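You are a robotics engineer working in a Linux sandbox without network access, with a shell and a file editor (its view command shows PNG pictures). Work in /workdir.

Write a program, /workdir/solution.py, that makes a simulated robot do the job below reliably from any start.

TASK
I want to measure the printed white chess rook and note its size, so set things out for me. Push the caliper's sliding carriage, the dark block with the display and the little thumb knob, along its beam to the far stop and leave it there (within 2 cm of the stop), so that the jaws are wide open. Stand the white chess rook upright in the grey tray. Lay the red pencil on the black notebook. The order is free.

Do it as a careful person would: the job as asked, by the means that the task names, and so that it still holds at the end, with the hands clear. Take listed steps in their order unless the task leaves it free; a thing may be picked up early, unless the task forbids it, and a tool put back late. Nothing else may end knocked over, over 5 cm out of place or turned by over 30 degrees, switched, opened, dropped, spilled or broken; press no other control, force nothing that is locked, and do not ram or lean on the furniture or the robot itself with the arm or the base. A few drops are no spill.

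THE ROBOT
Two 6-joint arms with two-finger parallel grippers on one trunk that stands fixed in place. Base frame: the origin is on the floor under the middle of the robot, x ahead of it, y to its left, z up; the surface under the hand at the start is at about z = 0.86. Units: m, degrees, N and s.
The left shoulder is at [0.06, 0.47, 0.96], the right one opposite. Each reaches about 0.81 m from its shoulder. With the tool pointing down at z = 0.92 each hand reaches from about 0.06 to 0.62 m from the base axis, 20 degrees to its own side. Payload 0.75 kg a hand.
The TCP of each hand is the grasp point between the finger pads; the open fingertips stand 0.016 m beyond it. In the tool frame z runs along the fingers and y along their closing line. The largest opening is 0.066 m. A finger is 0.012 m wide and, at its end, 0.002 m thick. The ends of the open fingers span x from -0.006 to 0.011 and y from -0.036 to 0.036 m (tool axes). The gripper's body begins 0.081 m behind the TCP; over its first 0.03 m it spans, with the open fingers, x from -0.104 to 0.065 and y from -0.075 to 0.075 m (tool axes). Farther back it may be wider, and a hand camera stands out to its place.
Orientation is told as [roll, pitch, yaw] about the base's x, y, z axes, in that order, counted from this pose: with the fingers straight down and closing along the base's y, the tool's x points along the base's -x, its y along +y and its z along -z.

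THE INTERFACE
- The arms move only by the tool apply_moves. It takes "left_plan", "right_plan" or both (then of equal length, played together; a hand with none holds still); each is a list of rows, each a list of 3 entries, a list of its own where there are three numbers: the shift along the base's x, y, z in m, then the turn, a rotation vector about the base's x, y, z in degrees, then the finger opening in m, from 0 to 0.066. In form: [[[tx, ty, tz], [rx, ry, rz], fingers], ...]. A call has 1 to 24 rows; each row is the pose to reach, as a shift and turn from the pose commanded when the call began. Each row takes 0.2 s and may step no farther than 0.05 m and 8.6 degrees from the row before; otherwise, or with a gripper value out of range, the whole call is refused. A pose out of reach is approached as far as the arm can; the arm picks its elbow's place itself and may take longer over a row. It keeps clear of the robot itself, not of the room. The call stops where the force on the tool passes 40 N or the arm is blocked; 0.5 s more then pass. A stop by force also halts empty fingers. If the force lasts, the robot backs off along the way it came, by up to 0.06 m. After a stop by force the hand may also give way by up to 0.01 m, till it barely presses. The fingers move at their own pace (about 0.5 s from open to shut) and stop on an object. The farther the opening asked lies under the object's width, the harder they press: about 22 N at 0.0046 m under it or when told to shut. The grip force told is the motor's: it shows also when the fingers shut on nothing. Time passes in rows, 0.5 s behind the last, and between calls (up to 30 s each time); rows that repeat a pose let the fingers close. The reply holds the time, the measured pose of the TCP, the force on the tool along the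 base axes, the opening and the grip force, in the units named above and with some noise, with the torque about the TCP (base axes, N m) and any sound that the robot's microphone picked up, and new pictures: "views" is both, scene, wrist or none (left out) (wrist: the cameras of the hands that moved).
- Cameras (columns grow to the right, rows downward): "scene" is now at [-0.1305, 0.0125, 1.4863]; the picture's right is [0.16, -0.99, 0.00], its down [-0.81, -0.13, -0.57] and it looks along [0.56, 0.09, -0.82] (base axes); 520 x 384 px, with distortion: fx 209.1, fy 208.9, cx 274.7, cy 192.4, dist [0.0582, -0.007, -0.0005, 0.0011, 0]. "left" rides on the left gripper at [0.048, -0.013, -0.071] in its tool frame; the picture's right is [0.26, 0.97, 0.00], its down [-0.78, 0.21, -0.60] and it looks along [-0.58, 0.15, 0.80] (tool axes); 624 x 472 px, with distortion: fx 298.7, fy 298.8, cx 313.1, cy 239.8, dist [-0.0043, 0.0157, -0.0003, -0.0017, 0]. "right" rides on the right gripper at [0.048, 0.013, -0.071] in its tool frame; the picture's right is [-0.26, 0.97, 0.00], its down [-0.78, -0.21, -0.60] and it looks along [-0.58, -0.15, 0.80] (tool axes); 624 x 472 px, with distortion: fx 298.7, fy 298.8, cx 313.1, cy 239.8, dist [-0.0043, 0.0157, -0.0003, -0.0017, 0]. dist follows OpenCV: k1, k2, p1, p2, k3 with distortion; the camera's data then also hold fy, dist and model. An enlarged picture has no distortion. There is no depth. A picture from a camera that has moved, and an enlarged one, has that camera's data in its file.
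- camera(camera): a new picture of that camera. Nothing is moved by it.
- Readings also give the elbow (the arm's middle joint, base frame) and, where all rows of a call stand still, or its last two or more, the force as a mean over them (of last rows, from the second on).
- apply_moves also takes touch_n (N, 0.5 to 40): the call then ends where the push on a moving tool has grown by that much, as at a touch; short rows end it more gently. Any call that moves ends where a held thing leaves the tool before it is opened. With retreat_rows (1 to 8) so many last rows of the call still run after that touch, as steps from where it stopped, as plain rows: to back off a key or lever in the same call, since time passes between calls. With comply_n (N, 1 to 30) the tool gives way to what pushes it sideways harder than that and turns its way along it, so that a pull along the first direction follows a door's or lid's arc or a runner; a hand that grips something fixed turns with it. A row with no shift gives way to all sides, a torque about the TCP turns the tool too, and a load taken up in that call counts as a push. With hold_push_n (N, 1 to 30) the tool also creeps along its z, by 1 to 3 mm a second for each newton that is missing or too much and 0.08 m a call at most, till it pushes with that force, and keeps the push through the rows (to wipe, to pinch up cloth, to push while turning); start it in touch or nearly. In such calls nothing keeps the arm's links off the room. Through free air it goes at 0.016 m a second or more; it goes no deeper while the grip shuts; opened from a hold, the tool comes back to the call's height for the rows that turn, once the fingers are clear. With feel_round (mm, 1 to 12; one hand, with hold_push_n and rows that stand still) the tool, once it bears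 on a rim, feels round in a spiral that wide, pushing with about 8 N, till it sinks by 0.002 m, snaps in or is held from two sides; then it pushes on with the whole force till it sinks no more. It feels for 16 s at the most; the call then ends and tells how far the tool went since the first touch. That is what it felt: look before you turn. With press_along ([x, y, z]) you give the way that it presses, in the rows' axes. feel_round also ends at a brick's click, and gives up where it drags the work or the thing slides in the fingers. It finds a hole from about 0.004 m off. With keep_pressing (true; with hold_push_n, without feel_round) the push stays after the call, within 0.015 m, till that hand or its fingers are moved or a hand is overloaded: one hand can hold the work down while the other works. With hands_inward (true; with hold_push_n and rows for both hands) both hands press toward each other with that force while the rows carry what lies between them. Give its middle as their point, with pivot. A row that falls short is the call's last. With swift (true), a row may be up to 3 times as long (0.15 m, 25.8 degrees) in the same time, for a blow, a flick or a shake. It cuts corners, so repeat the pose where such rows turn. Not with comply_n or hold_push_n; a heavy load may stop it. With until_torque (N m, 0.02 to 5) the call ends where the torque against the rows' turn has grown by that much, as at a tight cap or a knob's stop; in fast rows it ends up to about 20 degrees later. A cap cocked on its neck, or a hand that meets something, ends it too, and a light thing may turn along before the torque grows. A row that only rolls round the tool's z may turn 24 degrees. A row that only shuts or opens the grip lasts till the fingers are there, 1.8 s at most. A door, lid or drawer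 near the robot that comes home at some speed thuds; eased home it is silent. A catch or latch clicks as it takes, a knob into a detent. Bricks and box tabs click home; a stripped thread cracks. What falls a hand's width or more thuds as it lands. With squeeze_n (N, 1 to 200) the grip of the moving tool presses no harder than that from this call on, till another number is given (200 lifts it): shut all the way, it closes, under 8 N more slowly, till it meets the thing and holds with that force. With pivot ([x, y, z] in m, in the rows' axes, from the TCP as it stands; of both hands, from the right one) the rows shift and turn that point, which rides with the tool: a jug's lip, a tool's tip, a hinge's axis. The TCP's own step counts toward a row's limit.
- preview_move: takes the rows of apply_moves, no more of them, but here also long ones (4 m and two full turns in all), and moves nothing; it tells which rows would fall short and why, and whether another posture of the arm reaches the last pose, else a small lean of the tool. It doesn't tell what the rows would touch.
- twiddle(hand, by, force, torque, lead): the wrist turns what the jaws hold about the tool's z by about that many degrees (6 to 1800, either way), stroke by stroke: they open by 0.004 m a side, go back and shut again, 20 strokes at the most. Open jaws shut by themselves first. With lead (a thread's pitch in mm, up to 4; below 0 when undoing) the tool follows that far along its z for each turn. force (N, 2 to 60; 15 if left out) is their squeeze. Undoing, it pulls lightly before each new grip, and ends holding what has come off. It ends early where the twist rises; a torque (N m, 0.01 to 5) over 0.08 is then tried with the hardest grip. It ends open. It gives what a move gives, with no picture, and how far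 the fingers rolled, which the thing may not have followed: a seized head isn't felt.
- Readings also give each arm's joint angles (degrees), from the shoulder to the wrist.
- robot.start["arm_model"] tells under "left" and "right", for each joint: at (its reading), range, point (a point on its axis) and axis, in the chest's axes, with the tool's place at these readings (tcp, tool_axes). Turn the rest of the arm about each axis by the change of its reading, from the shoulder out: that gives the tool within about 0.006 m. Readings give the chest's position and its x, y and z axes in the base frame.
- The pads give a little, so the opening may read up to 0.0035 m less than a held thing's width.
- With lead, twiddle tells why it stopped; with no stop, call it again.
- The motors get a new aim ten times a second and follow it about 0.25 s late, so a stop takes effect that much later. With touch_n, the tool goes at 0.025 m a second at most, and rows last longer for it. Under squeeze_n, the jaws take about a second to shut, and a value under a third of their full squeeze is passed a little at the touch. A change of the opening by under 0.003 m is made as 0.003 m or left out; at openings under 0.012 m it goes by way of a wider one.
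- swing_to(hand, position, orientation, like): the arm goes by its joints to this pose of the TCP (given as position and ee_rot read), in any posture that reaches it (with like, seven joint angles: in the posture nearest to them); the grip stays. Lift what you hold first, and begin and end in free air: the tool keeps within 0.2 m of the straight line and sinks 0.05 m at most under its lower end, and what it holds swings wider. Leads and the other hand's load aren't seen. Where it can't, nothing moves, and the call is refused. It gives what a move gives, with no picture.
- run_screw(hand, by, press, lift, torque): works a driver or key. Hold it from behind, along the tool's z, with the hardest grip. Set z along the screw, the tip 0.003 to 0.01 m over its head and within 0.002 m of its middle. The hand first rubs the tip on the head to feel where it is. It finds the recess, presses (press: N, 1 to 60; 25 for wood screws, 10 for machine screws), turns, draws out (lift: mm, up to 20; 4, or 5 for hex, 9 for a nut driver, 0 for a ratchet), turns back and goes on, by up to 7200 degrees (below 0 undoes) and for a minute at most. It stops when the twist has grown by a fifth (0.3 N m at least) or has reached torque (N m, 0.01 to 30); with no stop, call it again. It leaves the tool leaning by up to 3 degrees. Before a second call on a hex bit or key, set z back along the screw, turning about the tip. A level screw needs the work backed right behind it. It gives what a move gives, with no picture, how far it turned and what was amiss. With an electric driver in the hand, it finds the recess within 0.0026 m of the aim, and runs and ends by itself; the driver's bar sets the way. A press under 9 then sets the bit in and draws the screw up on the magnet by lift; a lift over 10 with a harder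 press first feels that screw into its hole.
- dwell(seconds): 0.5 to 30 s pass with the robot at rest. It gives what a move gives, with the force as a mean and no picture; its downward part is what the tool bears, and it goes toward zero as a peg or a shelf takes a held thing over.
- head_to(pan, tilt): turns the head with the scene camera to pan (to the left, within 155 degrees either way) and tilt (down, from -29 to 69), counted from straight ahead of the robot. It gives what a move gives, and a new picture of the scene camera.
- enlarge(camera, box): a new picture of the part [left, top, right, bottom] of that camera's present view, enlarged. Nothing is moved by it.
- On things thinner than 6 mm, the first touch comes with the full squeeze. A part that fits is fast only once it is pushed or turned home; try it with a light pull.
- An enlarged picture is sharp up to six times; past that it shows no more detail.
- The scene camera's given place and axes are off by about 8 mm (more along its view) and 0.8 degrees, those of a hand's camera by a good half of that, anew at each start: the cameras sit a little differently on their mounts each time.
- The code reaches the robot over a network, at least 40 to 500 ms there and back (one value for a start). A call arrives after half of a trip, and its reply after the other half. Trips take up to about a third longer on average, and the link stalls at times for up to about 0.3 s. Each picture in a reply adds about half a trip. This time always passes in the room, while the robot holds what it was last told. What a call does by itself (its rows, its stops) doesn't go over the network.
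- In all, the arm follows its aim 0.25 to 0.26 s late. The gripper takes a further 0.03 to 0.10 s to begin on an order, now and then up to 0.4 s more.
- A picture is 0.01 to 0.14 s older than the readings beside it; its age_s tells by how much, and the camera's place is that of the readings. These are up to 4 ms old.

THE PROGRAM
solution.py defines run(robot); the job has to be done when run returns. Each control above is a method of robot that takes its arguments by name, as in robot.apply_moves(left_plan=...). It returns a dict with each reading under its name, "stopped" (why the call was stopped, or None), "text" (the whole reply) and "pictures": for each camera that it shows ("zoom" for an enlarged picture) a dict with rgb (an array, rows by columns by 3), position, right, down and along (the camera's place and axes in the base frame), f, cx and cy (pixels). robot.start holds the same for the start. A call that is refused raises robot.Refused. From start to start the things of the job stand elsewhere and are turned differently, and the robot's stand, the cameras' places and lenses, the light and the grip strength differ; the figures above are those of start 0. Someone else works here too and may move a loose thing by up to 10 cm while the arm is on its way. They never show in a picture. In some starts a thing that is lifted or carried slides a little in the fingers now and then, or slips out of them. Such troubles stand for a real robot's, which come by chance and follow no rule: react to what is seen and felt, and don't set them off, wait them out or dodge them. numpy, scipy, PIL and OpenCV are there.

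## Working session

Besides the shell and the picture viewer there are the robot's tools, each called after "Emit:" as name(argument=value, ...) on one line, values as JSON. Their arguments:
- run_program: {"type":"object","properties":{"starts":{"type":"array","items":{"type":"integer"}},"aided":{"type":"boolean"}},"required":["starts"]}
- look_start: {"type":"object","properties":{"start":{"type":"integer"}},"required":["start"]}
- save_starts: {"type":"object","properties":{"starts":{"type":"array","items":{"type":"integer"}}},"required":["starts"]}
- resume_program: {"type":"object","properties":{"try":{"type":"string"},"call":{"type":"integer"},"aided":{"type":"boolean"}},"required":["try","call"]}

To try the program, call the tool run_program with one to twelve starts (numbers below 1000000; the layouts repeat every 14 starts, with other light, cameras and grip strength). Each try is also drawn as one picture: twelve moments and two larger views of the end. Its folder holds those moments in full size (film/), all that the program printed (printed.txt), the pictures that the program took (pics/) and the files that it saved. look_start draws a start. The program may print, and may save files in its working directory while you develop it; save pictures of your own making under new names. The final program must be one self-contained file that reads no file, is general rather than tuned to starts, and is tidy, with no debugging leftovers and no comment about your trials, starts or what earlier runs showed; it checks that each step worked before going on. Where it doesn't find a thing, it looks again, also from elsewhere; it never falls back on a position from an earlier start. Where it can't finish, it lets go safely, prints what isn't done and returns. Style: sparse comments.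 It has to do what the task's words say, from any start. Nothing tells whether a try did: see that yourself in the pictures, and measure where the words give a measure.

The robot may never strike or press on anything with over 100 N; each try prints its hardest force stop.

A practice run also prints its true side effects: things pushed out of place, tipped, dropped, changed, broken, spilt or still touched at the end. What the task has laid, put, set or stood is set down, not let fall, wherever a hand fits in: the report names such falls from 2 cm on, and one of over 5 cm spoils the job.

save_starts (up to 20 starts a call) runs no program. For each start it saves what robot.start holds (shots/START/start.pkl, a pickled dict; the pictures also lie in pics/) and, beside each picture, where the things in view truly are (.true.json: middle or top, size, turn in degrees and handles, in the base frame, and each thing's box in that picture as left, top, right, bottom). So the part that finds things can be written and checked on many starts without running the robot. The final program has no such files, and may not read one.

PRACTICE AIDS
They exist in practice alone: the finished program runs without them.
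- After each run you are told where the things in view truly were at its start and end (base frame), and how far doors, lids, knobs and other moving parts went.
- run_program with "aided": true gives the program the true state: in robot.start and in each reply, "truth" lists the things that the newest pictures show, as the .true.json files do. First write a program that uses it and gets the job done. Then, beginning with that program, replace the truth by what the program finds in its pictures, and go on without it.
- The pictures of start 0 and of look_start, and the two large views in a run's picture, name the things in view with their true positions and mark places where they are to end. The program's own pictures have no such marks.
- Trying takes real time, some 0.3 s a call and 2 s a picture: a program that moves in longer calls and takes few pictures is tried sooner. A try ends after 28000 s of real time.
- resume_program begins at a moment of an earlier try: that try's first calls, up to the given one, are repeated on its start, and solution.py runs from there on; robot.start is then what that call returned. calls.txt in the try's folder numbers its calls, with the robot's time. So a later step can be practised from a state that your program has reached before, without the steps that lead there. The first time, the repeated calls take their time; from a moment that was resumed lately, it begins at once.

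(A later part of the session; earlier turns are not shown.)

Emit:
run_program(starts=[148,149,150,151,152,153,154,155,156,157,158,159])

```text
start 148: the program ran to its end; ended at 245 s after 130 calls; force stops 0; side effects: none; picture: runs/035_start148/film.png
truly, at the start (base frame, m): caliper slider middle [0.323, -0.309, 0.868], slid to 0.0 (shut 0.0, open 0.12); chess rook middle [0.457, -0.238, 0.884], turned 104.0 degrees; parts tray top [0.594, 0.004, 0.864], turned -44.0 degrees; pencil middle [0.439, 0.011, 0.864], turned 113.0 degrees; notebook middle [0.34, 0.382, 0.866], turned -135.0 degrees; caliper middle [0.34, -0.245, 0.862], turned 90.0 degrees; corner bracket middle [0.515, -0.23, 0.88], turned 106.0 degrees; parts tray middle [0.594, 0.004, 0.874], turned -44.0 degrees; chess pawn middle [0.565, -0.185, 0.882], turned -55.0 degrees; soldering iron middle [0.591, 0.15, 0.899], turned -90.0 degrees; soldering iron rest middle [0.625, 0.15, 0.883], turned -90.0 degrees; bearing drawer middle [0.394, -0.155, 0.715], slid to 0.0 (shut 0.0, open 0.336); kit cup middle [0.545, 0.32, 0.888], turned 90.0 degrees; tinned lamp board middle [0.565, -0.3, 0.866], turned -86.0 degrees
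truly, at the end (base frame, m): caliper slider middle [0.327, -0.182, 0.868], slid to 0.12 (shut 0.0, open 0.12); chess rook middle [0.596, 0.006, 0.888], turned 163.0 degrees; parts tray top [0.594, 0.004, 0.864], turned -44.0 degrees; pencil middle [0.347, 0.382, 0.877], turned 160.0 degrees; notebook middle [0.34, 0.382, 0.866], turned -135.0 degrees; mug middle [0.35, -0.732, 0.907], turned 90.0 degrees; screw cup middle [0.545, 0.53, 0.89], turned 90.0 degrees
truly, parts that move: caliper slider slides from 0 (shut) to 120 (open) mm: 0 at the start, 0 to 120 on the way, 120 at the end; bearing drawer slides from 0 (shut) to 336 (open) mm: 0 at the start, 0 to 0 on the way, 0 at the end; reflow plate power switch turns from 0 (shut) to 44 (open) degrees: -0 at the start, -0 to -0 on the way, -0 at the end; pulley drawer slides from 0 (shut) to 336 (open) mm: 0 at the start, 0 to 0 on the way, 0 at the end; soldering station heat dial turns from 0 (shut) to 120 (open) degrees: 0 at the start, 0 to 0 on the way, 0 at the end; soldering station power switch turns from 0 (shut) to 44 (open) degrees: -0 at the start, -0 to -0 on the way, -0 at the end; hand tool drawer slides from 0 (shut) to 336 (open) mm: 0 at the start, 0 to 0 on the way, 0 at the end; fume extractor power switch turns from 0 (shut) to 44 (open) degrees: -0 at the start, -0 to -0 on the way, -0 at the end
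All done.

start 149: the program ran to its end; ended at 241 s after 131 calls; force stops 0; side effects: none; picture: runs/035_start149/film.png
truly, at the start (base frame, m): caliper slider middle [0.323, -0.209, 0.868], slid to 0.0 (shut 0.0, open 0.12); chess rook middle [0.48, -0.058, 0.884], turned 166.0 degrees; parts tray top [0.565, 0.121, 0.864], turned 86.0 degrees; pencil middle [0.301, 0.112, 0.864], turned 74.0 degrees; notebook middle [0.319, 0.328, 0.866], turned 105.0 degrees; caliper middle [0.34, -0.145, 0.862], turned 90.0 degrees; parts tray middle [0.565, 0.121, 0.874], turned 86.0 degrees; soldering iron middle [0.591, 0.25, 0.899], turned -90.0 degrees; corner bracket middle [0.515, -0.13, 0.88], turned 106.0 degrees; kit cup middle [0.545, 0.42, 0.888], turned 90.0 degrees; soldering iron rest middle [0.625, 0.25, 0.883], turned -90.0 degrees; chess pawn middle [0.565, -0.085, 0.882], turned -55.0 degrees; tinned lamp board middle [0.565, -0.2, 0.866], turned -86.0 degrees; bearing drawer middle [0.394, -0.055, 0.715], slid to 0.0 (shut 0.0, open 0.336); nut cup middle [0.545, 0.53, 0.89], turned 90.0 degrees; hand tool drawer middle [0.394, 0.435, 0.715], slid to 0.0 (shut 0.0, open 0.336)
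truly, at the end (base frame, m): caliper slider middle [0.318, -0.081, 0.868], slid to 0.12 (shut 0.0, open 0.12); chess rook middle [0.566, 0.118, 0.888], turned 172.0 degrees; parts tray top [0.565, 0.121, 0.864], turned 85.0 degrees; pencil middle [0.315, 0.324, 0.877], turned 169.0 degrees; notebook middle [0.319, 0.325, 0.866], turned 105.0 degrees; mug middle [0.35, -0.632, 0.907], turned 90.0 degrees; screw cup middle [0.545, 0.63, 0.89], turned 90.0 degrees
truly, parts that move: caliper slider slides from 0 (shut) to 120 (open) mm: 0 at the start, 0 to 120 on the way, 120 at the end; bearing drawer slides from 0 (shut) to 336 (open) mm: 0 at the start, 0 to 0 on the way, 0 at the end; hand tool drawer slides from 0 (shut) to 336 (open) mm: 0 at the start, 0 to 0 on the way, 0 at the end; reflow plate power switch turns from 0 (shut) to 44 (open) degrees: -0 at the start, -0 to -0 on the way, -0 at the end; pulley drawer slides from 0 (shut) to 336 (open) mm: 0 at the start, 0 to 0 on the way, 0 at the end; soldering station heat dial turns from 0 (shut) to 120 (open) degrees: 0 at the start, 0 to 0 on the way, 0 at the end; soldering station power switch turns from 0 (shut) to 44 (open) degrees: -0 at the start, -0 to -0 on the way, -0 at the end
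All done.

start 150: the program ran to its end; ended at 236 s after 128 calls; force stops 0; side effects: none; picture: runs/035_start150/film.png
truly, at the start (base frame, m): caliper slider middle [0.323, -0.209, 0.868], slid to 0.0 (shut 0.0, open 0.12); chess rook middle [0.434, -0.096, 0.884], turned -104.0 degrees; parts tray top [0.502, 0.113, 0.864], turned -66.0 degrees; pencil middle [0.276, 0.206, 0.864], turned -160.0 degrees; notebook middle [0.353, 0.401, 0.866], turned -50.0 degrees; caliper middle [0.34, -0.145, 0.862], turned 90.0 degrees; corner bracket middle [0.515, -0.13, 0.88], turned 106.0 degrees; parts tray middle [0.502, 0.113, 0.874], turned -66.0 degrees; chess pawn middle [0.565, -0.085, 0.882], turned -55.0 degrees; bearing drawer middle [0.394, -0.055, 0.715], slid to 0.0 (shut 0.0, open 0.336); tinned lamp board middle [0.565, -0.2, 0.866], turned -86.0 degrees; soldering iron middle [0.591, 0.25, 0.899], turned -90.0 degrees; soldering iron rest middle [0.625, 0.25, 0.883], turned -90.0 degrees; kit cup middle [0.545, 0.42, 0.888], turned 90.0 degrees; pasted sensor board middle [0.565, -0.3, 0.866], turned -96.0 degrees
truly, at the end (base frame, m): caliper slider middle [0.324, -0.086, 0.868], slid to 0.12 (shut 0.0, open 0.12); chess rook middle [0.508, 0.112, 0.888], turned -95.0 degrees; parts tray top [0.502, 0.113, 0.864], turned -66.0 degrees; pencil middle [0.354, 0.402, 0.877], turned -165.0 degrees; notebook middle [0.353, 0.401, 0.866], turned -50.0 degrees; mug middle [0.35, -0.632, 0.907], turned 90.0 degrees; screw cup middle [0.545, 0.63, 0.89], turned 90.0 degrees; nut cup middle [0.545, 0.53, 0.89], turned 90.0 degrees
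truly, parts that move: caliper slider slides from 0 (shut) to 120 (open) mm: 0 at the start, 0 to 120 on the way, 120 at the end; bearing drawer slides from 0 (shut) to 336 (open) mm: 0 at the start, 0 to 0 on the way, 0 at the end; reflow plate power switch turns from 0 (shut) to 44 (open) degrees: -0 at the start, -0 to -0 on the way, -0 at the end; pulley drawer slides from 0 (shut) to 336 (open) mm: 0 at the start, 0 to 0 on the way, 0 at the end; soldering station heat dial turns from 0 (shut) to 120 (open) degrees: 0 at the start, 0 to 0 on the way, 0 at the end; soldering station power switch turns from 0 (shut) to 44 (open) degrees: -0 at the start, -0 to -0 on the way, -0 at the end; hand tool drawer slides from 0 (shut) to 336 (open) mm: 0 at the start, 0 to 0 on the way, 0 at the end
All done.

start 151: the program ran to its end; ended at 286 s after 142 calls; force stops 0; side effects: none; picture: runs/035_start151/film.png
truly, at the start (base frame, m): caliper slider middle [0.323, -0.159, 0.868], slid to 0.0 (shut 0.0, open 0.12); chess rook middle [0.418, 0.08, 0.884], turned 30.0 degrees; parts tray top [0.596, 0.196, 0.864], turned -168.0 degrees; pencil middle [0.3, 0.125, 0.864], turned 21.0 degrees; notebook middle [0.302, 0.375, 0.866], turned 50.0 degrees; caliper middle [0.34, -0.095, 0.862], turned 90.0 degrees; corner bracket middle [0.515, -0.08, 0.88], turned 106.0 degrees; chess pawn middle [0.565, -0.035, 0.882], turned -55.0 degrees; tinned lamp board middle [0.565, -0.15, 0.866], turned -86.0 degrees; bearing drawer middle [0.394, -0.005, 0.715], slid to 0.0 (shut 0.0, open 0.336); parts tray middle [0.596, 0.196, 0.874], turned -168.0 degrees; soldering iron middle [0.591, 0.3, 0.899], turned -90.0 degrees; pasted sensor board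 middle [0.565, -0.25, 0.866], turned -96.0 degrees; soldering iron rest middle [0.625, 0.3, 0.883], turned -90.0 degrees; kit cup middle [0.545, 0.47, 0.888], turned 90.0 degrees
truly, at the end (base frame, m): caliper slider middle [0.322, -0.038, 0.868], slid to 0.12 (shut 0.0, open 0.12); chess rook middle [0.594, 0.195, 0.888], turned 30.0 degrees; parts tray top [0.596, 0.196, 0.864], turned -168.0 degrees; pencil middle [0.295, 0.373, 0.877], turned -14.0 degrees; notebook middle [0.302, 0.375, 0.866], turned 50.0 degrees; mug middle [0.35, -0.582, 0.907], turned 90.0 degrees; nut cup middle [0.545, 0.58, 0.89], turned 90.0 degrees; screw cup middle [0.545, 0.68, 0.89], turned 90.0 degrees
truly, parts that move: caliper slider slides from 0 (shut) to 120 (open) mm: 0 at the start, 0 to 120 on the way, 120 at the end; bearing drawer slides from 0 (shut) to 336 (open) mm: 0 at the start, 0 to 0 on the way, 0 at the end; reflow plate power switch turns from 0 (shut) to 44 (open) degrees: -0 at the start, -0 to -0 on the way, -0 at the end; pulley drawer slides from 0 (shut) to 336 (open) mm: 0 at the start, 0 to 0 on the way, 0 at the end; soldering station heat dial turns from 0 (shut) to 120 (open) degrees: 0 at the start, 0 to 0 on the way, 0 at the end; soldering station power switch turns from 0 (shut) to 44 (open) degrees: -0 at the start, -0 to -0 on the way, -0 at the end; hand tool drawer slides from 0 (shut) to 336 (open) mm: 0 at the start, 0 to 0 on the way, 0 at the end
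Looking again: the pencil is no longer where it was.
All done.

start 152: the program ran to its end; ended at 267 s after 147 calls; force stops 0; side effects: none; picture: runs/035_start152/film.png
truly, at the start (base frame, m): caliper slider middle [0.323, -0.209, 0.868], slid to 0.0 (shut 0.0, open 0.12); chess rook middle [0.403, -0.036, 0.884], turned 162.0 degrees; parts tray top [0.561, 0.02, 0.864], turned -1.0 degrees; pencil middle [0.301, 0.158, 0.864], turned 20.0 degrees; notebook middle [0.274, 0.361, 0.866], turned 166.0 degrees; caliper middle [0.34, -0.145, 0.862], turned 90.0 degrees; corner bracket middle [0.515, -0.13, 0.88], turned 106.0 degrees; soldering iron middle [0.591, 0.25, 0.899], turned -90.0 degrees; kit cup middle [0.545, 0.42, 0.888], turned 90.0 degrees; soldering iron rest middle [0.625, 0.25, 0.883], turned -90.0 degrees; chess pawn middle [0.565, -0.085, 0.882], turned -55.0 degrees; parts tray middle [0.561, 0.02, 0.874], turned -1.0 degrees; bearing drawer middle [0.394, -0.055, 0.715], slid to 0.0 (shut 0.0, open 0.336); tinned lamp board middle [0.565, -0.2, 0.866], turned -86.0 degrees; nut cup middle [0.545, 0.53, 0.89], turned 90.0 degrees; hand tool drawer middle [0.394, 0.435, 0.715], slid to 0.0 (shut 0.0, open 0.336)
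truly, at the end (base frame, m): caliper slider middle [0.325, -0.085, 0.868], slid to 0.12 (shut 0.0, open 0.12); chess rook middle [0.567, 0.019, 0.888], turned 165.0 degrees; parts tray top [0.561, 0.02, 0.864], turned -1.0 degrees; pencil middle [0.27, 0.378, 0.877], turned -78.0 degrees; notebook middle [0.274, 0.361, 0.866], turned 165.0 degrees; mug middle [0.35, -0.632, 0.907], turned 90.0 degrees; screw cup middle [0.545, 0.63, 0.89], turned 90.0 degrees; nut cup middle [0.545, 0.53, 0.89], turned 90.0 degrees
truly, parts that move: caliper slider slides from 0 (shut) to 120 (open) mm: 0 at the start, 0 to 120 on the way, 120 at the end; bearing drawer slides from 0 (shut) to 336 (open) mm: 0 at the start, 0 to 0 on the way, 0 at the end; hand tool drawer slides from 0 (shut) to 336 (open) mm: 0 at the start, 0 to 0 on the way, 0 at the end; reflow plate power switch turns from 0 (shut) to 44 (open) degrees: -0 at the start, -0 to -0 on the way, -0 at the end; pulley drawer slides from 0 (shut) to 336 (open) mm: 0 at the start, 0 to 0 on the way, 0 at the end; soldering station heat dial turns from 0 (shut) to 120 (open) degrees: 0 at the start, 0 to 0 on the way, 0 at the end; soldering station power switch turns from 0 (shut) to 44 (open) degrees: -0 at the start, -0 to -0 on the way, -0 at the end
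Looking again: the pencil is no longer where it was.
All done.

start 153: the program ran to its end; ended at 239 s after 119 calls; force stops 0; side effects: none; picture: runs/035_start153/film.png
truly, at the start (base frame, m): caliper slider middle [0.323, -0.209, 0.868], slid to 0.0 (shut 0.0, open 0.12); chess rook middle [0.534, -0.009, 0.884], turned 136.0 degrees; parts tray top [0.629, 0.144, 0.864], turned 88.0 degrees; pencil middle [0.263, 0.072, 0.864], turned 85.0 degrees; notebook middle [0.377, 0.368, 0.866], turned -86.0 degrees; caliper middle [0.34, -0.145, 0.862], turned 90.0 degrees; corner bracket middle [0.515, -0.13, 0.88], turned 106.0 degrees; chess pawn middle [0.565, -0.085, 0.882], turned -55.0 degrees; tinned lamp board middle [0.565, -0.2, 0.866], turned -86.0 degrees; bearing drawer middle [0.394, -0.055, 0.715], slid to 0.0 (shut 0.0, open 0.336); pasted sensor board middle [0.565, -0.3, 0.866], turned -96.0 degrees; soldering iron middle [0.591, 0.25, 0.899], turned -90.0 degrees; parts tray middle [0.629, 0.144, 0.874], turned 88.0 degrees
truly, at the end (base frame, m): caliper slider middle [0.325, -0.085, 0.868], slid to 0.12 (shut 0.0, open 0.12); chess rook middle [0.631, 0.144, 0.888], turned -178.0 degrees; parts tray top [0.629, 0.144, 0.864], turned 88.0 degrees; pencil middle [0.374, 0.365, 0.877], turned 159.0 degrees; notebook middle [0.377, 0.368, 0.866], turned -86.0 degrees; mug middle [0.35, -0.632, 0.907], turned 90.0 degrees; screw cup middle [0.545, 0.63, 0.89], turned 90.0 degrees; nut cup middle [0.545, 0.53, 0.89], turned 90.0 degrees
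truly, parts that move: caliper slider slides from 0 (shut) to 120 (open) mm: 0 at the start, 0 to 120 on the way, 120 at the end; bearing drawer slides from 0 (shut) to 336 (open) mm: 0 at the start, 0 to 0 on the way, 0 at the end; reflow plate power switch turns from 0 (shut) to 44 (open) degrees: -0 at the start, -0 to -0 on the way, -0 at the end; pulley drawer slides from 0 (shut) to 336 (open) mm: 0 at the start, 0 to 0 on the way, 0 at the end; soldering station heat dial turns from 0 (shut) to 120 (open) degrees: 0 at the start, 0 to 0 on the way, 0 at the end; soldering station power switch turns from 0 (shut) to 44 (open) degrees: -0 at the start, -0 to -0 on the way, -0 at the end; hand tool drawer slides from 0 (shut) to 336 (open) mm: 0 at the start, 0 to 0 on the way, 0 at the end
All done.

start 154: the program ran to its end; ended at 231 s after 127 calls; force stops 0; side effects: none; picture: runs/035_start154/film.png
truly, at the start (base frame, m): caliper slider middle [0.323, -0.159, 0.868], slid to 0.0 (shut 0.0, open 0.12); chess rook middle [0.501, 0.023, 0.884], turned 158.0 degrees; parts tray top [0.553, 0.16, 0.864], turned 76.0 degrees; pencil middle [0.265, 0.093, 0.864], turned -138.0 degrees; notebook middle [0.377, 0.451, 0.866], turned 22.0 degrees; caliper middle [0.34, -0.095, 0.862], turned 90.0 degrees; corner bracket middle [0.515, -0.08, 0.88], turned 106.0 degrees; chess pawn middle [0.565, -0.035, 0.882], turned -55.0 degrees; bearing drawer middle [0.394, -0.005, 0.715], slid to 0.0 (shut 0.0, open 0.336); tinned lamp board middle [0.565, -0.15, 0.866], turned -86.0 degrees; parts tray middle [0.553, 0.16, 0.874], turned 76.0 degrees; pasted sensor board middle [0.565, -0.25, 0.866], turned -96.0 degrees; soldering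 iron middle [0.591, 0.3, 0.899], turned -90.0 degrees; soldering iron rest middle [0.625, 0.3, 0.883], turned -90.0 degrees
truly, at the end (base frame, m): caliper slider middle [0.326, -0.034, 0.868], slid to 0.12 (shut 0.0, open 0.12); chess rook middle [0.555, 0.163, 0.888], turned 162.0 degrees; parts tray top [0.553, 0.16, 0.864], turned 76.0 degrees; pencil middle [0.381, 0.455, 0.877], turned -43.0 degrees; notebook middle [0.377, 0.451, 0.866], turned 22.0 degrees; mug middle [0.35, -0.582, 0.907], turned 90.0 degrees; nut cup middle [0.545, 0.58, 0.89], turned 90.0 degrees; screw cup middle [0.545, 0.68, 0.89], turned 90.0 degrees
truly, parts that move: caliper slider slides from 0 (shut) to 120 (open) mm: 0 at the start, 0 to 120 on the way, 120 at the end; bearing drawer slides from 0 (shut) to 336 (open) mm: 0 at the start, 0 to 0 on the way, 0 at the end; reflow plate power switch turns from 0 (shut) to 44 (open) degrees: -0 at the start, -0 to -0 on the way, -0 at the end; pulley drawer slides from 0 (shut) to 336 (open) mm: 0 at the start, 0 to 0 on the way, 0 at the end; soldering station heat dial turns from 0 (shut) to 120 (open) degrees: 0 at the start, 0 to 0 on the way, 0 at the end; soldering station power switch turns from 0 (shut) to 44 (open) degrees: -0 at the start, -0 to -0 on the way, -0 at the end; hand tool drawer slides from 0 (shut) to 336 (open) mm: 0 at the start, 0 to 0 on the way, 0 at the end; fume extractor fan turns from 0 (shut) to 360 (open) degrees: 0 at the start, 0 to 0 on the way, 0 at the end
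All done.

start 155: the program ran to its end; ended at 260 s after 128 calls; force stops 0; side effects: none; picture: runs/035_start155/film.png
truly, at the start (base frame, m): caliper slider middle [0.323, -0.209, 0.868], slid to 0.0 (shut 0.0, open 0.12); chess rook middle [0.545, -0.023, 0.884], turned 47.0 degrees; parts tray top [0.49, 0.173, 0.864], turned 1.0 degrees; pencil middle [0.34, 0.063, 0.864], turned -68.0 degrees; notebook middle [0.341, 0.45, 0.866], turned -140.0 degrees; caliper middle [0.34, -0.145, 0.862], turned 90.0 degrees; corner bracket middle [0.515, -0.13, 0.88], turned 106.0 degrees; parts tray middle [0.49, 0.173, 0.874], turned 1.0 degrees; chess pawn middle [0.565, -0.085, 0.882], turned -55.0 degrees; bearing drawer middle [0.394, -0.055, 0.715], slid to 0.0 (shut 0.0, open 0.336); tinned lamp board middle [0.565, -0.2, 0.866], turned -86.0 degrees; soldering iron middle [0.591, 0.25, 0.899], turned -90.0 degrees; kit cup middle [0.545, 0.42, 0.888], turned 90.0 degrees; soldering iron rest middle [0.625, 0.25, 0.883], turned -90.0 degrees; pasted sensor board middle [0.565, -0.3, 0.866], turned -96.0 degrees
truly, at the end (base frame, m): caliper slider middle [0.326, -0.084, 0.868], slid to 0.12 (shut 0.0, open 0.12); chess rook middle [0.49, 0.175, 0.888], turned 146.0 degrees; parts tray top [0.49, 0.173, 0.864], turned 0.0 degrees; pencil middle [0.327, 0.464, 0.877], turned -26.0 degrees; notebook middle [0.342, 0.451, 0.866], turned -140.0 degrees; mug middle [0.35, -0.632, 0.907], turned 90.0 degrees; screw cup middle [0.545, 0.63, 0.89], turned 90.0 degrees; nut cup middle [0.545, 0.53, 0.89], turned 90.0 degrees
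truly, parts that move: caliper slider slides from 0 (shut) to 120 (open) mm: 0 at the start, 0 to 120 on the way, 120 at the end; bearing drawer slides from 0 (shut) to 336 (open) mm: 0 at the start, 0 to 0 on the way, 0 at the end; reflow plate power switch turns from 0 (shut) to 44 (open) degrees: -0 at the start, -0 to -0 on the way, -0 at the end; pulley drawer slides from 0 (shut) to 336 (open) mm: 0 at the start, 0 to 0 on the way, 0 at the end; soldering station heat dial turns from 0 (shut) to 120 (open) degrees: 0 at the start, 0 to 0 on the way, 0 at the end; soldering station power switch turns from 0 (shut) to 44 (open) degrees: -0 at the start, -0 to -0 on the way, -0 at the end; hand tool drawer slides from 0 (shut) to 336 (open) mm: 0 at the start, 0 to 0 on the way, 0 at the end
All done.

start 156: the program ran to its end; ended at 251 s after 130 calls; force stops 0; side effects: none; picture: runs/035_start156/film.png
truly, at the start (base frame, m): caliper slider middle [0.373, -0.259, 0.868], slid to 0.0 (shut 0.0, open 0.12); chess rook middle [0.519, -0.071, 0.884], turned -147.0 degrees; parts tray top [0.636, 0.074, 0.864], turned 158.0 degrees; pencil middle [0.429, 0.05, 0.864], turned 76.0 degrees; notebook middle [0.408, 0.282, 0.866], turned 114.0 degrees; caliper middle [0.39, -0.195, 0.862], turned 90.0 degrees; corner bracket middle [0.565, -0.18, 0.88], turned 106.0 degrees; chess pawn middle [0.615, -0.135, 0.882], turned -55.0 degrees; bearing drawer middle [0.444, -0.105, 0.715], slid to 0.0 (shut 0.0, open 0.336); tinned lamp board middle [0.615, -0.25, 0.866], turned -86.0 degrees; parts tray middle [0.636, 0.074, 0.874], turned 158.0 degrees; soldering iron middle [0.641, 0.2, 0.899], turned -90.0 degrees; kit cup middle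 [0.595, 0.37, 0.888], turned 90.0 degrees; soldering iron rest middle [0.675, 0.2, 0.883], turned -90.0 degrees; pasted sensor board middle [0.615, -0.35, 0.866], turned -96.0 degrees; hand tool drawer middle [0.444, 0.385, 0.715], slid to 0.0 (shut 0.0, open 0.336)
truly, at the end (base frame, m): caliper slider middle [0.374, -0.136, 0.868], slid to 0.12 (shut 0.0, open 0.12); chess rook middle [0.633, 0.073, 0.888], turned -132.0 degrees; parts tray top [0.636, 0.074, 0.864], turned 158.0 degrees; pencil middle [0.391, 0.275, 0.877], turned 177.0 degrees; notebook middle [0.408, 0.281, 0.866], turned 115.0 degrees; mug middle [0.4, -0.682, 0.907], turned 90.0 degrees
truly, parts that move: caliper slider slides from 0 (shut) to 120 (open) mm: 0 at the start, 0 to 120 on the way, 120 at the end; bearing drawer slides from 0 (shut) to 336 (open) mm: 0 at the start, 0 to 0 on the way, 0 at the end; hand tool drawer slides from 0 (shut) to 336 (open) mm: 0 at the start, 0 to 0 on the way, 0 at the end; reflow plate power switch turns from 0 (shut) to 44 (open) degrees: -0 at the start, -0 to -0 on the way, -0 at the end; pulley drawer slides from 0 (shut) to 336 (open) mm: 0 at the start, 0 to 0 on the way, 0 at the end; nozzle drawer slides from 0 (shut) to 336 (open) mm: 0 at the start, 0 to 0 on the way, 0 at the end; soldering station heat dial turns from 0 (shut) to 120 (open) degrees: 0 at the start, 0 to 0 on the way, 0 at the end; soldering station power switch turns from 0 (shut) to 44 (open) degrees: -0 at the start, -0 to -0 on the way, -0 at the end
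All done.

start 157: the program ran to its end; ended at 264 s after 135 calls; force stops 0; side effects: none; picture: runs/035_start157/film.png
truly, at the start (base frame, m): caliper slider middle [0.323, -0.209, 0.868], slid to 0.0 (shut 0.0, open 0.12); chess rook middle [0.441, 0.013, 0.884], turned -116.0 degrees; parts tray top [0.502, 0.135, 0.864], turned 109.0 degrees; pencil middle [0.248, 0.061, 0.864], turned -105.0 degrees; notebook middle [0.358, 0.422, 0.866], turned -4.0 degrees; caliper middle [0.34, -0.145, 0.862], turned 90.0 degrees; parts tray middle [0.502, 0.135, 0.874], turned 109.0 degrees; corner bracket middle [0.515, -0.13, 0.88], turned 106.0 degrees; chess pawn middle [0.565, -0.085, 0.882], turned -55.0 degrees; kit cup middle [0.545, 0.42, 0.888], turned 90.0 degrees; soldering iron middle [0.591, 0.25, 0.899], turned -90.0 degrees; soldering iron rest middle [0.625, 0.25, 0.883], turned -90.0 degrees; bearing drawer middle [0.394, -0.055, 0.715], slid to 0.0 (shut 0.0, open 0.336); tinned lamp board middle [0.565, -0.2, 0.866], turned -86.0 degrees; pasted sensor board middle [0.565, -0.3, 0.866], turned -96.0 degrees; nut cup middle [0.545, 0.53, 0.89], turned 90.0 degrees
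truly, at the end (base frame, m): caliper slider middle [0.323, -0.087, 0.868], slid to 0.12 (shut 0.0, open 0.12); chess rook middle [0.505, 0.128, 0.888], turned -122.0 degrees; parts tray top [0.502, 0.135, 0.864], turned 109.0 degrees; pencil middle [0.359, 0.432, 0.877], turned -69.0 degrees; notebook middle [0.358, 0.422, 0.866], turned -4.0 degrees; mug middle [0.35, -0.632, 0.907], turned 90.0 degrees
truly, parts that move: caliper slider slides from 0 (shut) to 120 (open) mm: 0 at the start, 0 to 120 on the way, 120 at the end; bearing drawer slides from 0 (shut) to 336 (open) mm: 0 at the start, 0 to 0 on the way, 0 at the end; reflow plate power switch turns from 0 (shut) to 44 (open) degrees: -0 at the start, -0 to -0 on the way, -0 at the end; pulley drawer slides from 0 (shut) to 336 (open) mm: 0 at the start, 0 to 0 on the way, 0 at the end; soldering station heat dial turns from 0 (shut) to 120 (open) degrees: 0 at the start, 0 to 0 on the way, 0 at the end; hand tool drawer slides from 0 (shut) to 336 (open) mm: 0 at the start, 0 to 0 on the way, 0 at the end; soldering station power switch turns from 0 (shut) to 44 (open) degrees: -0 at the start, -0 to -0 on the way, -0 at the end
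Looking again: the rook is no longer where it was.
All done.

start 158: the program ran to its end; ended at 232 s after 129 calls; force stops 0; side effects: none; picture: runs/035_start158/film.png
truly, at the start (base frame, m): caliper slider middle [0.323, -0.209, 0.868], slid to 0.0 (shut 0.0, open 0.12); chess rook middle [0.457, -0.068, 0.884], turned 163.0 degrees; parts tray top [0.434, 0.061, 0.864], turned -106.0 degrees; pencil middle [0.439, 0.184, 0.864], turned 170.0 degrees; notebook middle [0.384, 0.457, 0.866], turned 4.0 degrees; caliper middle [0.34, -0.145, 0.862], turned 90.0 degrees; parts tray middle [0.434, 0.061, 0.874], turned -106.0 degrees; corner bracket middle [0.515, -0.13, 0.88], turned 106.0 degrees; chess pawn middle [0.565, -0.085, 0.882], turned -55.0 degrees; bearing drawer middle [0.394, -0.055, 0.715], slid to 0.0 (shut 0.0, open 0.336); soldering iron middle [0.591, 0.25, 0.899], turned -90.0 degrees; tinned lamp board middle [0.565, -0.2, 0.866], turned -86.0 degrees; soldering iron rest middle [0.625, 0.25, 0.883], turned -90.0 degrees; kit cup middle [0.545, 0.42, 0.888], turned 90.0 degrees; pasted sensor board middle [0.565, -0.3, 0.866], turned -96.0 degrees
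truly, at the end (base frame, m): caliper slider middle [0.324, -0.087, 0.868], slid to 0.12 (shut 0.0, open 0.12); chess rook middle [0.433, 0.06, 0.888], turned 173.0 degrees; parts tray top [0.434, 0.061, 0.864], turned -106.0 degrees; pencil middle [0.394, 0.458, 0.877], turned 119.0 degrees; notebook middle [0.386, 0.459, 0.866], turned 4.0 degrees; mug middle [0.35, -0.632, 0.907], turned 90.0 degrees; screw cup middle [0.545, 0.63, 0.89], turned 90.0 degrees; nut cup middle [0.545, 0.53, 0.89], turned 90.0 degrees
truly, parts that move: caliper slider slides from 0 (shut) to 120 (open) mm: 0 at the start, 0 to 120 on the way, 120 at the end; bearing drawer slides from 0 (shut) to 336 (open) mm: 0 at the start, 0 to 0 on the way, 0 at the end; reflow plate power switch turns from 0 (shut) to 44 (open) degrees: -0 at the start, -0 to -0 on the way, -0 at the end; pulley drawer slides from 0 (shut) to 336 (open) mm: 0 at the start, 0 to 0 on the way, 0 at the end; soldering station heat dial turns from 0 (shut) to 120 (open) degrees: 0 at the start, 0 to 0 on the way, 0 at the end; soldering station power switch turns from 0 (shut) to 44 (open) degrees: -0 at the start, -0 to -0 on the way, -0 at the end; hand tool drawer slides from 0 (shut) to 336 (open) mm: 0 at the start, 0 to 0 on the way, 0 at the end; fume extractor power switch turns from 0 (shut) to 44 (open) degrees: -0 at the start, -0 to -0 on the way, -0 at the end
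All done.

start 159: the program ran to its end; ended at 243 s after 132 calls; force stops 0; side effects: none; picture: runs/035_start159/film.png
truly, at the start (base frame, m): caliper slider middle [0.323, -0.209, 0.868], slid to 0.0 (shut 0.0, open 0.12); chess rook middle [0.407, -0.031, 0.884], turned -48.0 degrees; parts tray top [0.582, 0.075, 0.864], turned -99.0 degrees; pencil middle [0.423, 0.145, 0.864], turned -63.0 degrees; notebook middle [0.379, 0.492, 0.866], turned 176.0 degrees; caliper middle [0.34, -0.145, 0.862], turned 90.0 degrees; corner bracket middle [0.515, -0.13, 0.88], turned 106.0 degrees; chess pawn middle [0.565, -0.085, 0.882], turned -55.0 degrees; parts tray middle [0.582, 0.075, 0.874], turned -99.0 degrees; bearing drawer middle [0.394, -0.055, 0.715], slid to 0.0 (shut 0.0, open 0.336); soldering iron middle [0.591, 0.25, 0.899], turned -90.0 degrees; tinned lamp board middle [0.565, -0.2, 0.866], turned -86.0 degrees; soldering iron rest middle [0.625, 0.25, 0.883], turned -90.0 degrees; kit cup middle [0.545, 0.42, 0.888], turned 90.0 degrees; pasted sensor board middle [0.565, -0.3, 0.866], turned -96.0 degrees; hand tool drawer middle [0.394, 0.435, 0.715], slid to 0.0 (shut 0.0, open 0.336)
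truly, at the end (base frame, m): caliper slider middle [0.326, -0.085, 0.868], slid to 0.12 (shut 0.0, open 0.12); chess rook middle [0.585, 0.077, 0.888], turned -51.0 degrees; parts tray top [0.582, 0.075, 0.864], turned -99.0 degrees; pencil middle [0.37, 0.501, 0.877], turned 60.0 degrees; notebook middle [0.379, 0.492, 0.866], turned 176.0 degrees; mug middle [0.35, -0.632, 0.907], turned 90.0 degrees; screw cup middle [0.545, 0.63, 0.89], turned 90.0 degrees; nut cup middle [0.545, 0.53, 0.89], turned 90.0 degrees
truly, parts that move: caliper slider slides from 0 (shut) to 120 (open) mm: 0 at the start, 0 to 120 on the way, 120 at the end; bearing drawer slides from 0 (shut) to 336 (open) mm: 0 at the start, 0 to 0 on the way, 0 at the end; hand tool drawer slides from 0 (shut) to 336 (open) mm: 0 at the start, 0 to 0 on the way, 0 at the end; reflow plate power switch turns from 0 (shut) to 44 (open) degrees: -0 at the start, -0 to -0 on the way, -0 at the end; pulley drawer slides from 0 (shut) to 336 (open) mm: 0 at the start, 0 to 0 on the way, 0 at the end; soldering station heat dial turns from 0 (shut) to 120 (open) degrees: 0 at the start, 0 to 0 on the way, 0 at the end; soldering station power switch turns from 0 (shut) to 44 (open) degrees: -0 at the start, -0 to -0 on the way, -0 at the end; fume extractor fan turns from 0 (shut) to 360 (open) degrees: 0 at the start, 0 to 0 on the way, 0 at the end
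All done.
```

```bash
cd /workdir && cmp solution.py dev/final_035.py && echo same && wc -l solution.py && ls runs | tail -20 && for s in 151 152 157; do echo "== $s"; ls runs/035_start$s; cat runs/035_start$s/printed.txt; ls runs/035_start$s/pics | grep png | tr '\n' ' '; echo; done
```

```text
same
1463 solution.py
031_start147
033_start145
034_start1002
034_start1003
034_start1006
034_start1009
034_start1011
034_start1016
035_start148
035_start149
035_start150
035_start151
035_start152
035_start153
035_start154
035_start155
035_start156
035_start157
035_start158
035_start159
== 151
calls.txt
film
film.png
pics
printed.txt
solution.py
Looking again: the pencil is no longer where it was.
All done.
000_left.png 000_right.png 000_scene.png 001_left.png 002_right.png 007_scene.png 008_zoom.png 009_zoom.png 010_zoom.png 011_zoom.png 015_right.png 018_right.png 035_right.png 057_right.png 061_scene.png 062_zoom.png 063_zoom.png 064_zoom.png 065_zoom.png 069_left.png 071_left.png 076_left.png 079_left.png 089_left.png 090_left.png 106_scene.png 107_zoom.png 108_zoom.png 109_zoom.png 110_zoom.png 112_zoom.png 114_left.png 117_left.png 119_left.png 123_left.png 127_scene.png 128_zoom.png 129_zoom.png 130_zoom.png 131_zoom.png 134_left.png 136_left.png 138_left.png 142_left.png 153_left.png 168_scene.png 169_zoom.png 170_zoom.png 171_zoom.png 172_zoom.png 
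== 152
calls.txt
film
film.png
pics
printed.txt
solution.py
Looking again: the pencil is no longer where it was.
All done.
000_left.png 000_right.png 000_scene.png 001_left.png 002_right.png 006_scene.png 007_zoom.png 008_zoom.png 009_zoom.png 010_zoom.png 012_zoom.png 015_right.png 018_right.png 036_right.png 057_right.png 061_scene.png 062_zoom.png 063_zoom.png 064_zoom.png 065_zoom.png 067_zoom.png 070_left.png 072_left.png 077_left.png 079_left.png 090_left.png 091_left.png 106_scene.png 107_zoom.png 108_zoom.png 109_zoom.png 110_zoom.png 113_left.png 116_left.png 118_left.png 122_left.png 126_scene.png 127_zoom.png 128_zoom.png 129_zoom.png 130_zoom.png 133_left.png 135_left.png 137_left.png 142_left.png 154_left.png 171_scene.png 172_zoom.png 173_zoom.png 174_zoom.png 175_zoom.png 
== 157
calls.txt
film
film.png
pics
printed.txt
solution.py
Looking again: the rook is no longer where it was.
All done.
000_left.png 000_right.png 000_scene.png 001_left.png 002_right.png 006_scene.png 007_zoom.png 008_zoom.png 009_zoom.png 010_zoom.png 012_zoom.png 015_right.png 018_right.png 035_right.png 055_right.png 059_scene.png 060_zoom.png 061_zoom.png 062_zoom.png 063_zoom.png 065_zoom.png 068_left.png 070_left.png 075_left.png 079_scene.png 080_zoom.png 081_zoom.png 082_zoom.png 083_zoom.png 086_left.png 089_left.png 091_left.png 095_left.png 106_left.png 120_scene.png 121_zoom.png 122_zoom.png 123_zoom.png 124_zoom.png 127_left.png 129_left.png 132_left.png 135_left.png 144_left.png 145_left.png 157_scene.png 158_zoom.png 159_zoom.png 160_zoom.png 161_zoom.png 
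```

```bash
cd /workdir && grep -n "#" solution.py | head -80; grep -n "open(\|pickle\|imwrite\|imread\|truth" solution.py
```

```text
13:TIP = 0.016  # fingertips beyond the TCP
14:PAD = np.array([0.003, 0.0, 0.001])  # middle of the finger pads, in the tool frame
19:DETOUR = 3.0  # the cost of setting a thing down on the way
27:# ---------------------------------------------------------------- geometry
28:# A pose is [x, y, z, roll, pitch, yaw] of the TCP, in m and degrees; a place is (position, rotation matrix).
132:# ---------------------------------------------------------------- cameras
173:# ---------------------------------------------------------------- shapes
174:# Each shape has its origin under its middle.
234:    flat, propped = 95.3, (64, 127)  # its tilt when it lies, and when it leans on the tray's wall
240:        if faces:  # the merlons' shaded sides show even in glare
378:# ---------------------------------------------------------------- fitting shapes to pictures
392:        self.telling = np.interp(headroom, (2, 16), (0.2, 1)).astype(np.float32)  # low where it is burnt out
507:# ---------------------------------------------------------------- finding things
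538:        clipped = ramp(r, np.log(257), np.log(265)) * ramp(r - g, 0.1, 0.2)  # redder than the picture can tell
785:# ---------------------------------------------------------------- arms
957:# ---------------------------------------------------------------- choosing poses
1151:# ---------------------------------------------------------------- the job
1193:    # ------------------------------------------------------------ looking
1266:    # ------------------------------------------------------------ the caliper
1283:        beam = yaw_of(bench.caliper) - yaw_of(place)  # the scene camera tells directions better than the wrist
1314:    # ------------------------------------------------------------ the rook
1405:    # ------------------------------------------------------------ the pencil
1229:    def caliper_open(bench):
```

```bash
cd /workdir && python3 - <<'E'
from PIL import Image, ImageDraw
rows=[("151",["061","106","127","168"]),("152",["061","106","126","171"]),("157",["006","059","079","157"])]
W,H=520,384
im=Image.new("RGB",(W*4,H*3))
for r,(s,ns) in enumerate(rows):
    for c,n in enumerate(ns):
        p=Image.open(f"runs/035_start{s}/pics/{n}_scene.png").convert("RGB")
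        p=p.crop((130,70,390,262)).resize((W,H),Image.LANCZOS)
        ImageDraw.Draw(p).text((5,5),f"{s} call {n}",fill=(255,255,0))
        im.paste(p,(c*W,r*H))
im.save("/tmp/second_look.png")
E
```

```text
(no output)
```

View /tmp/second_look.png

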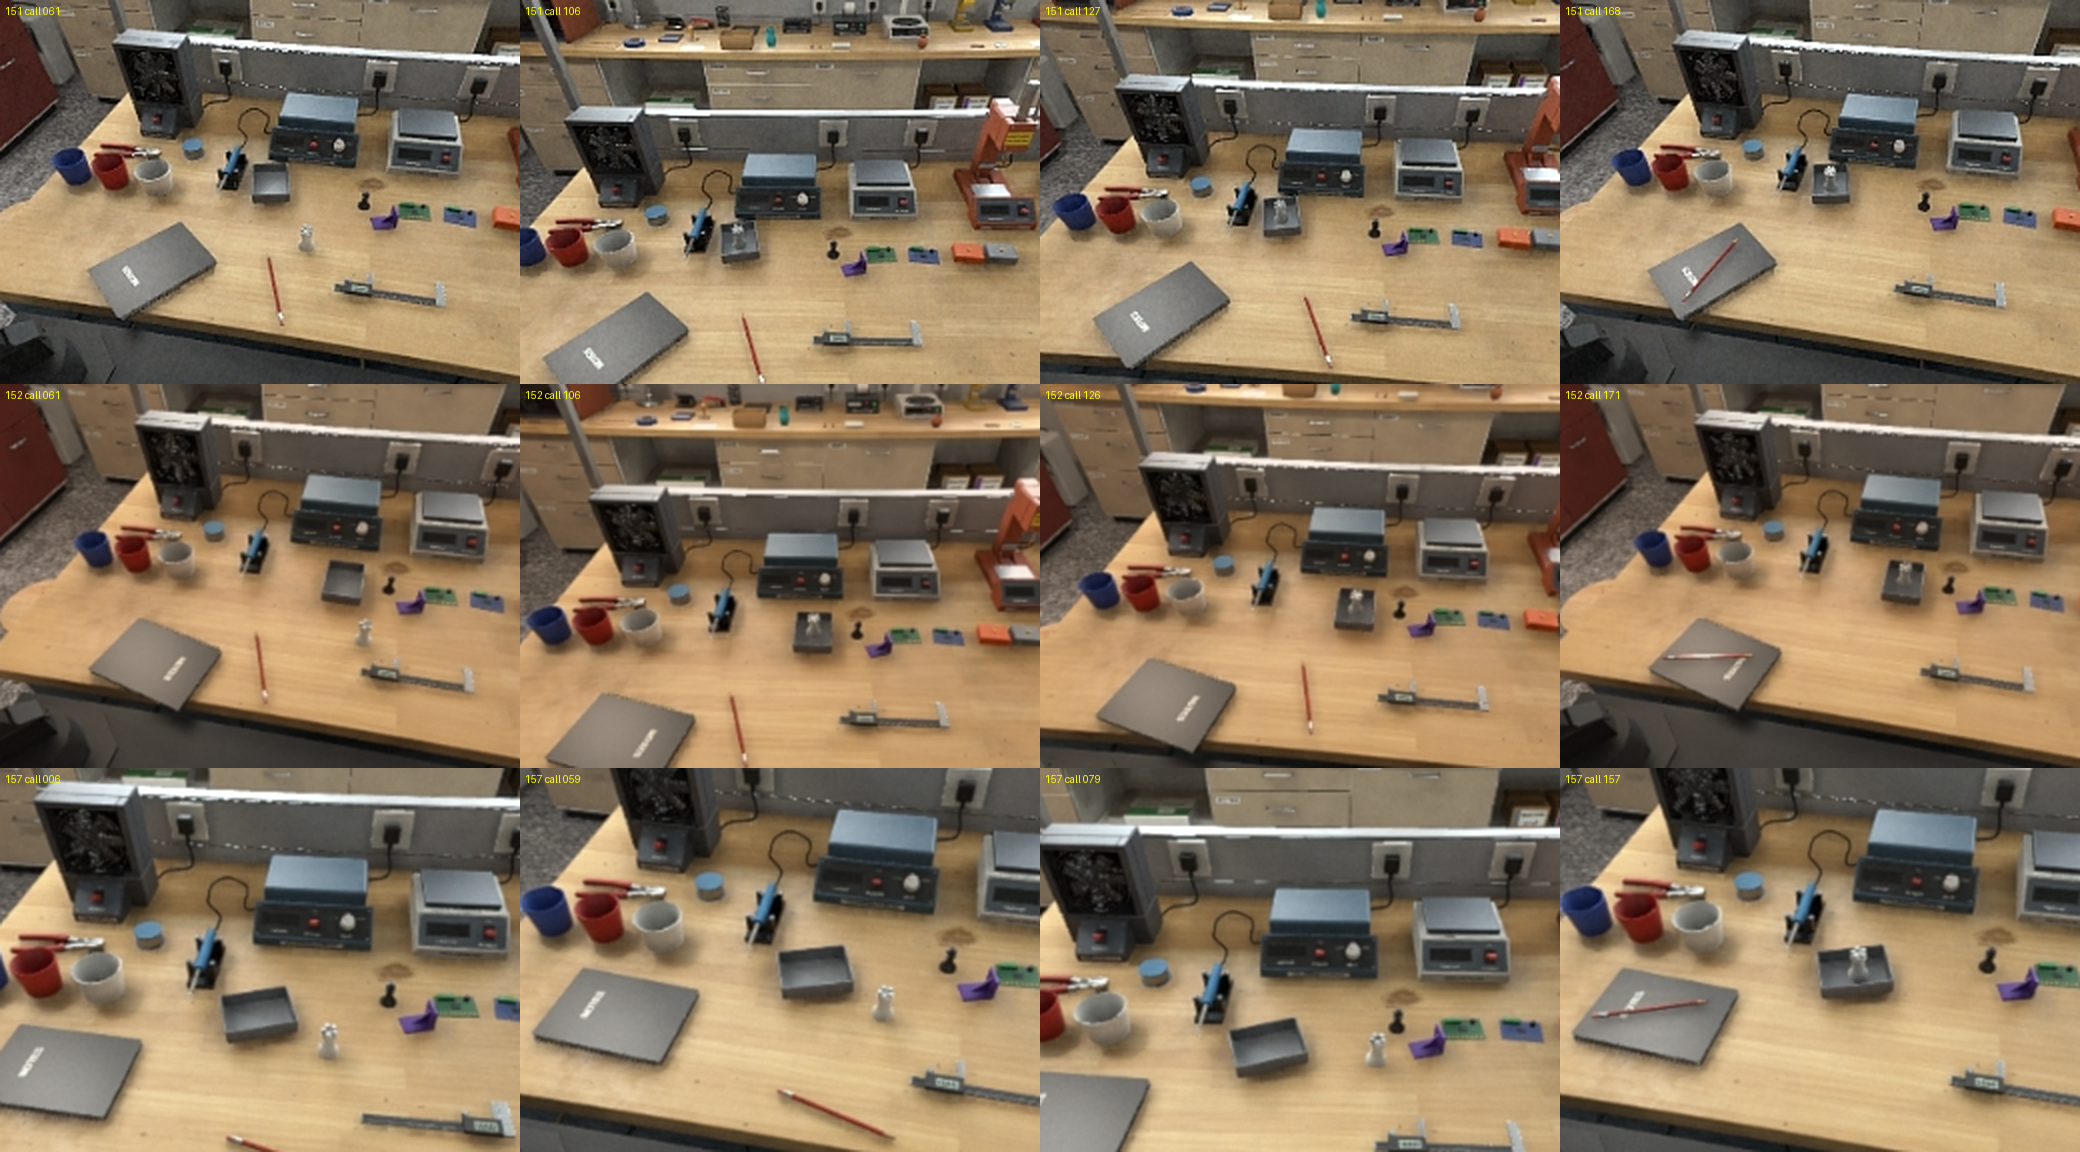

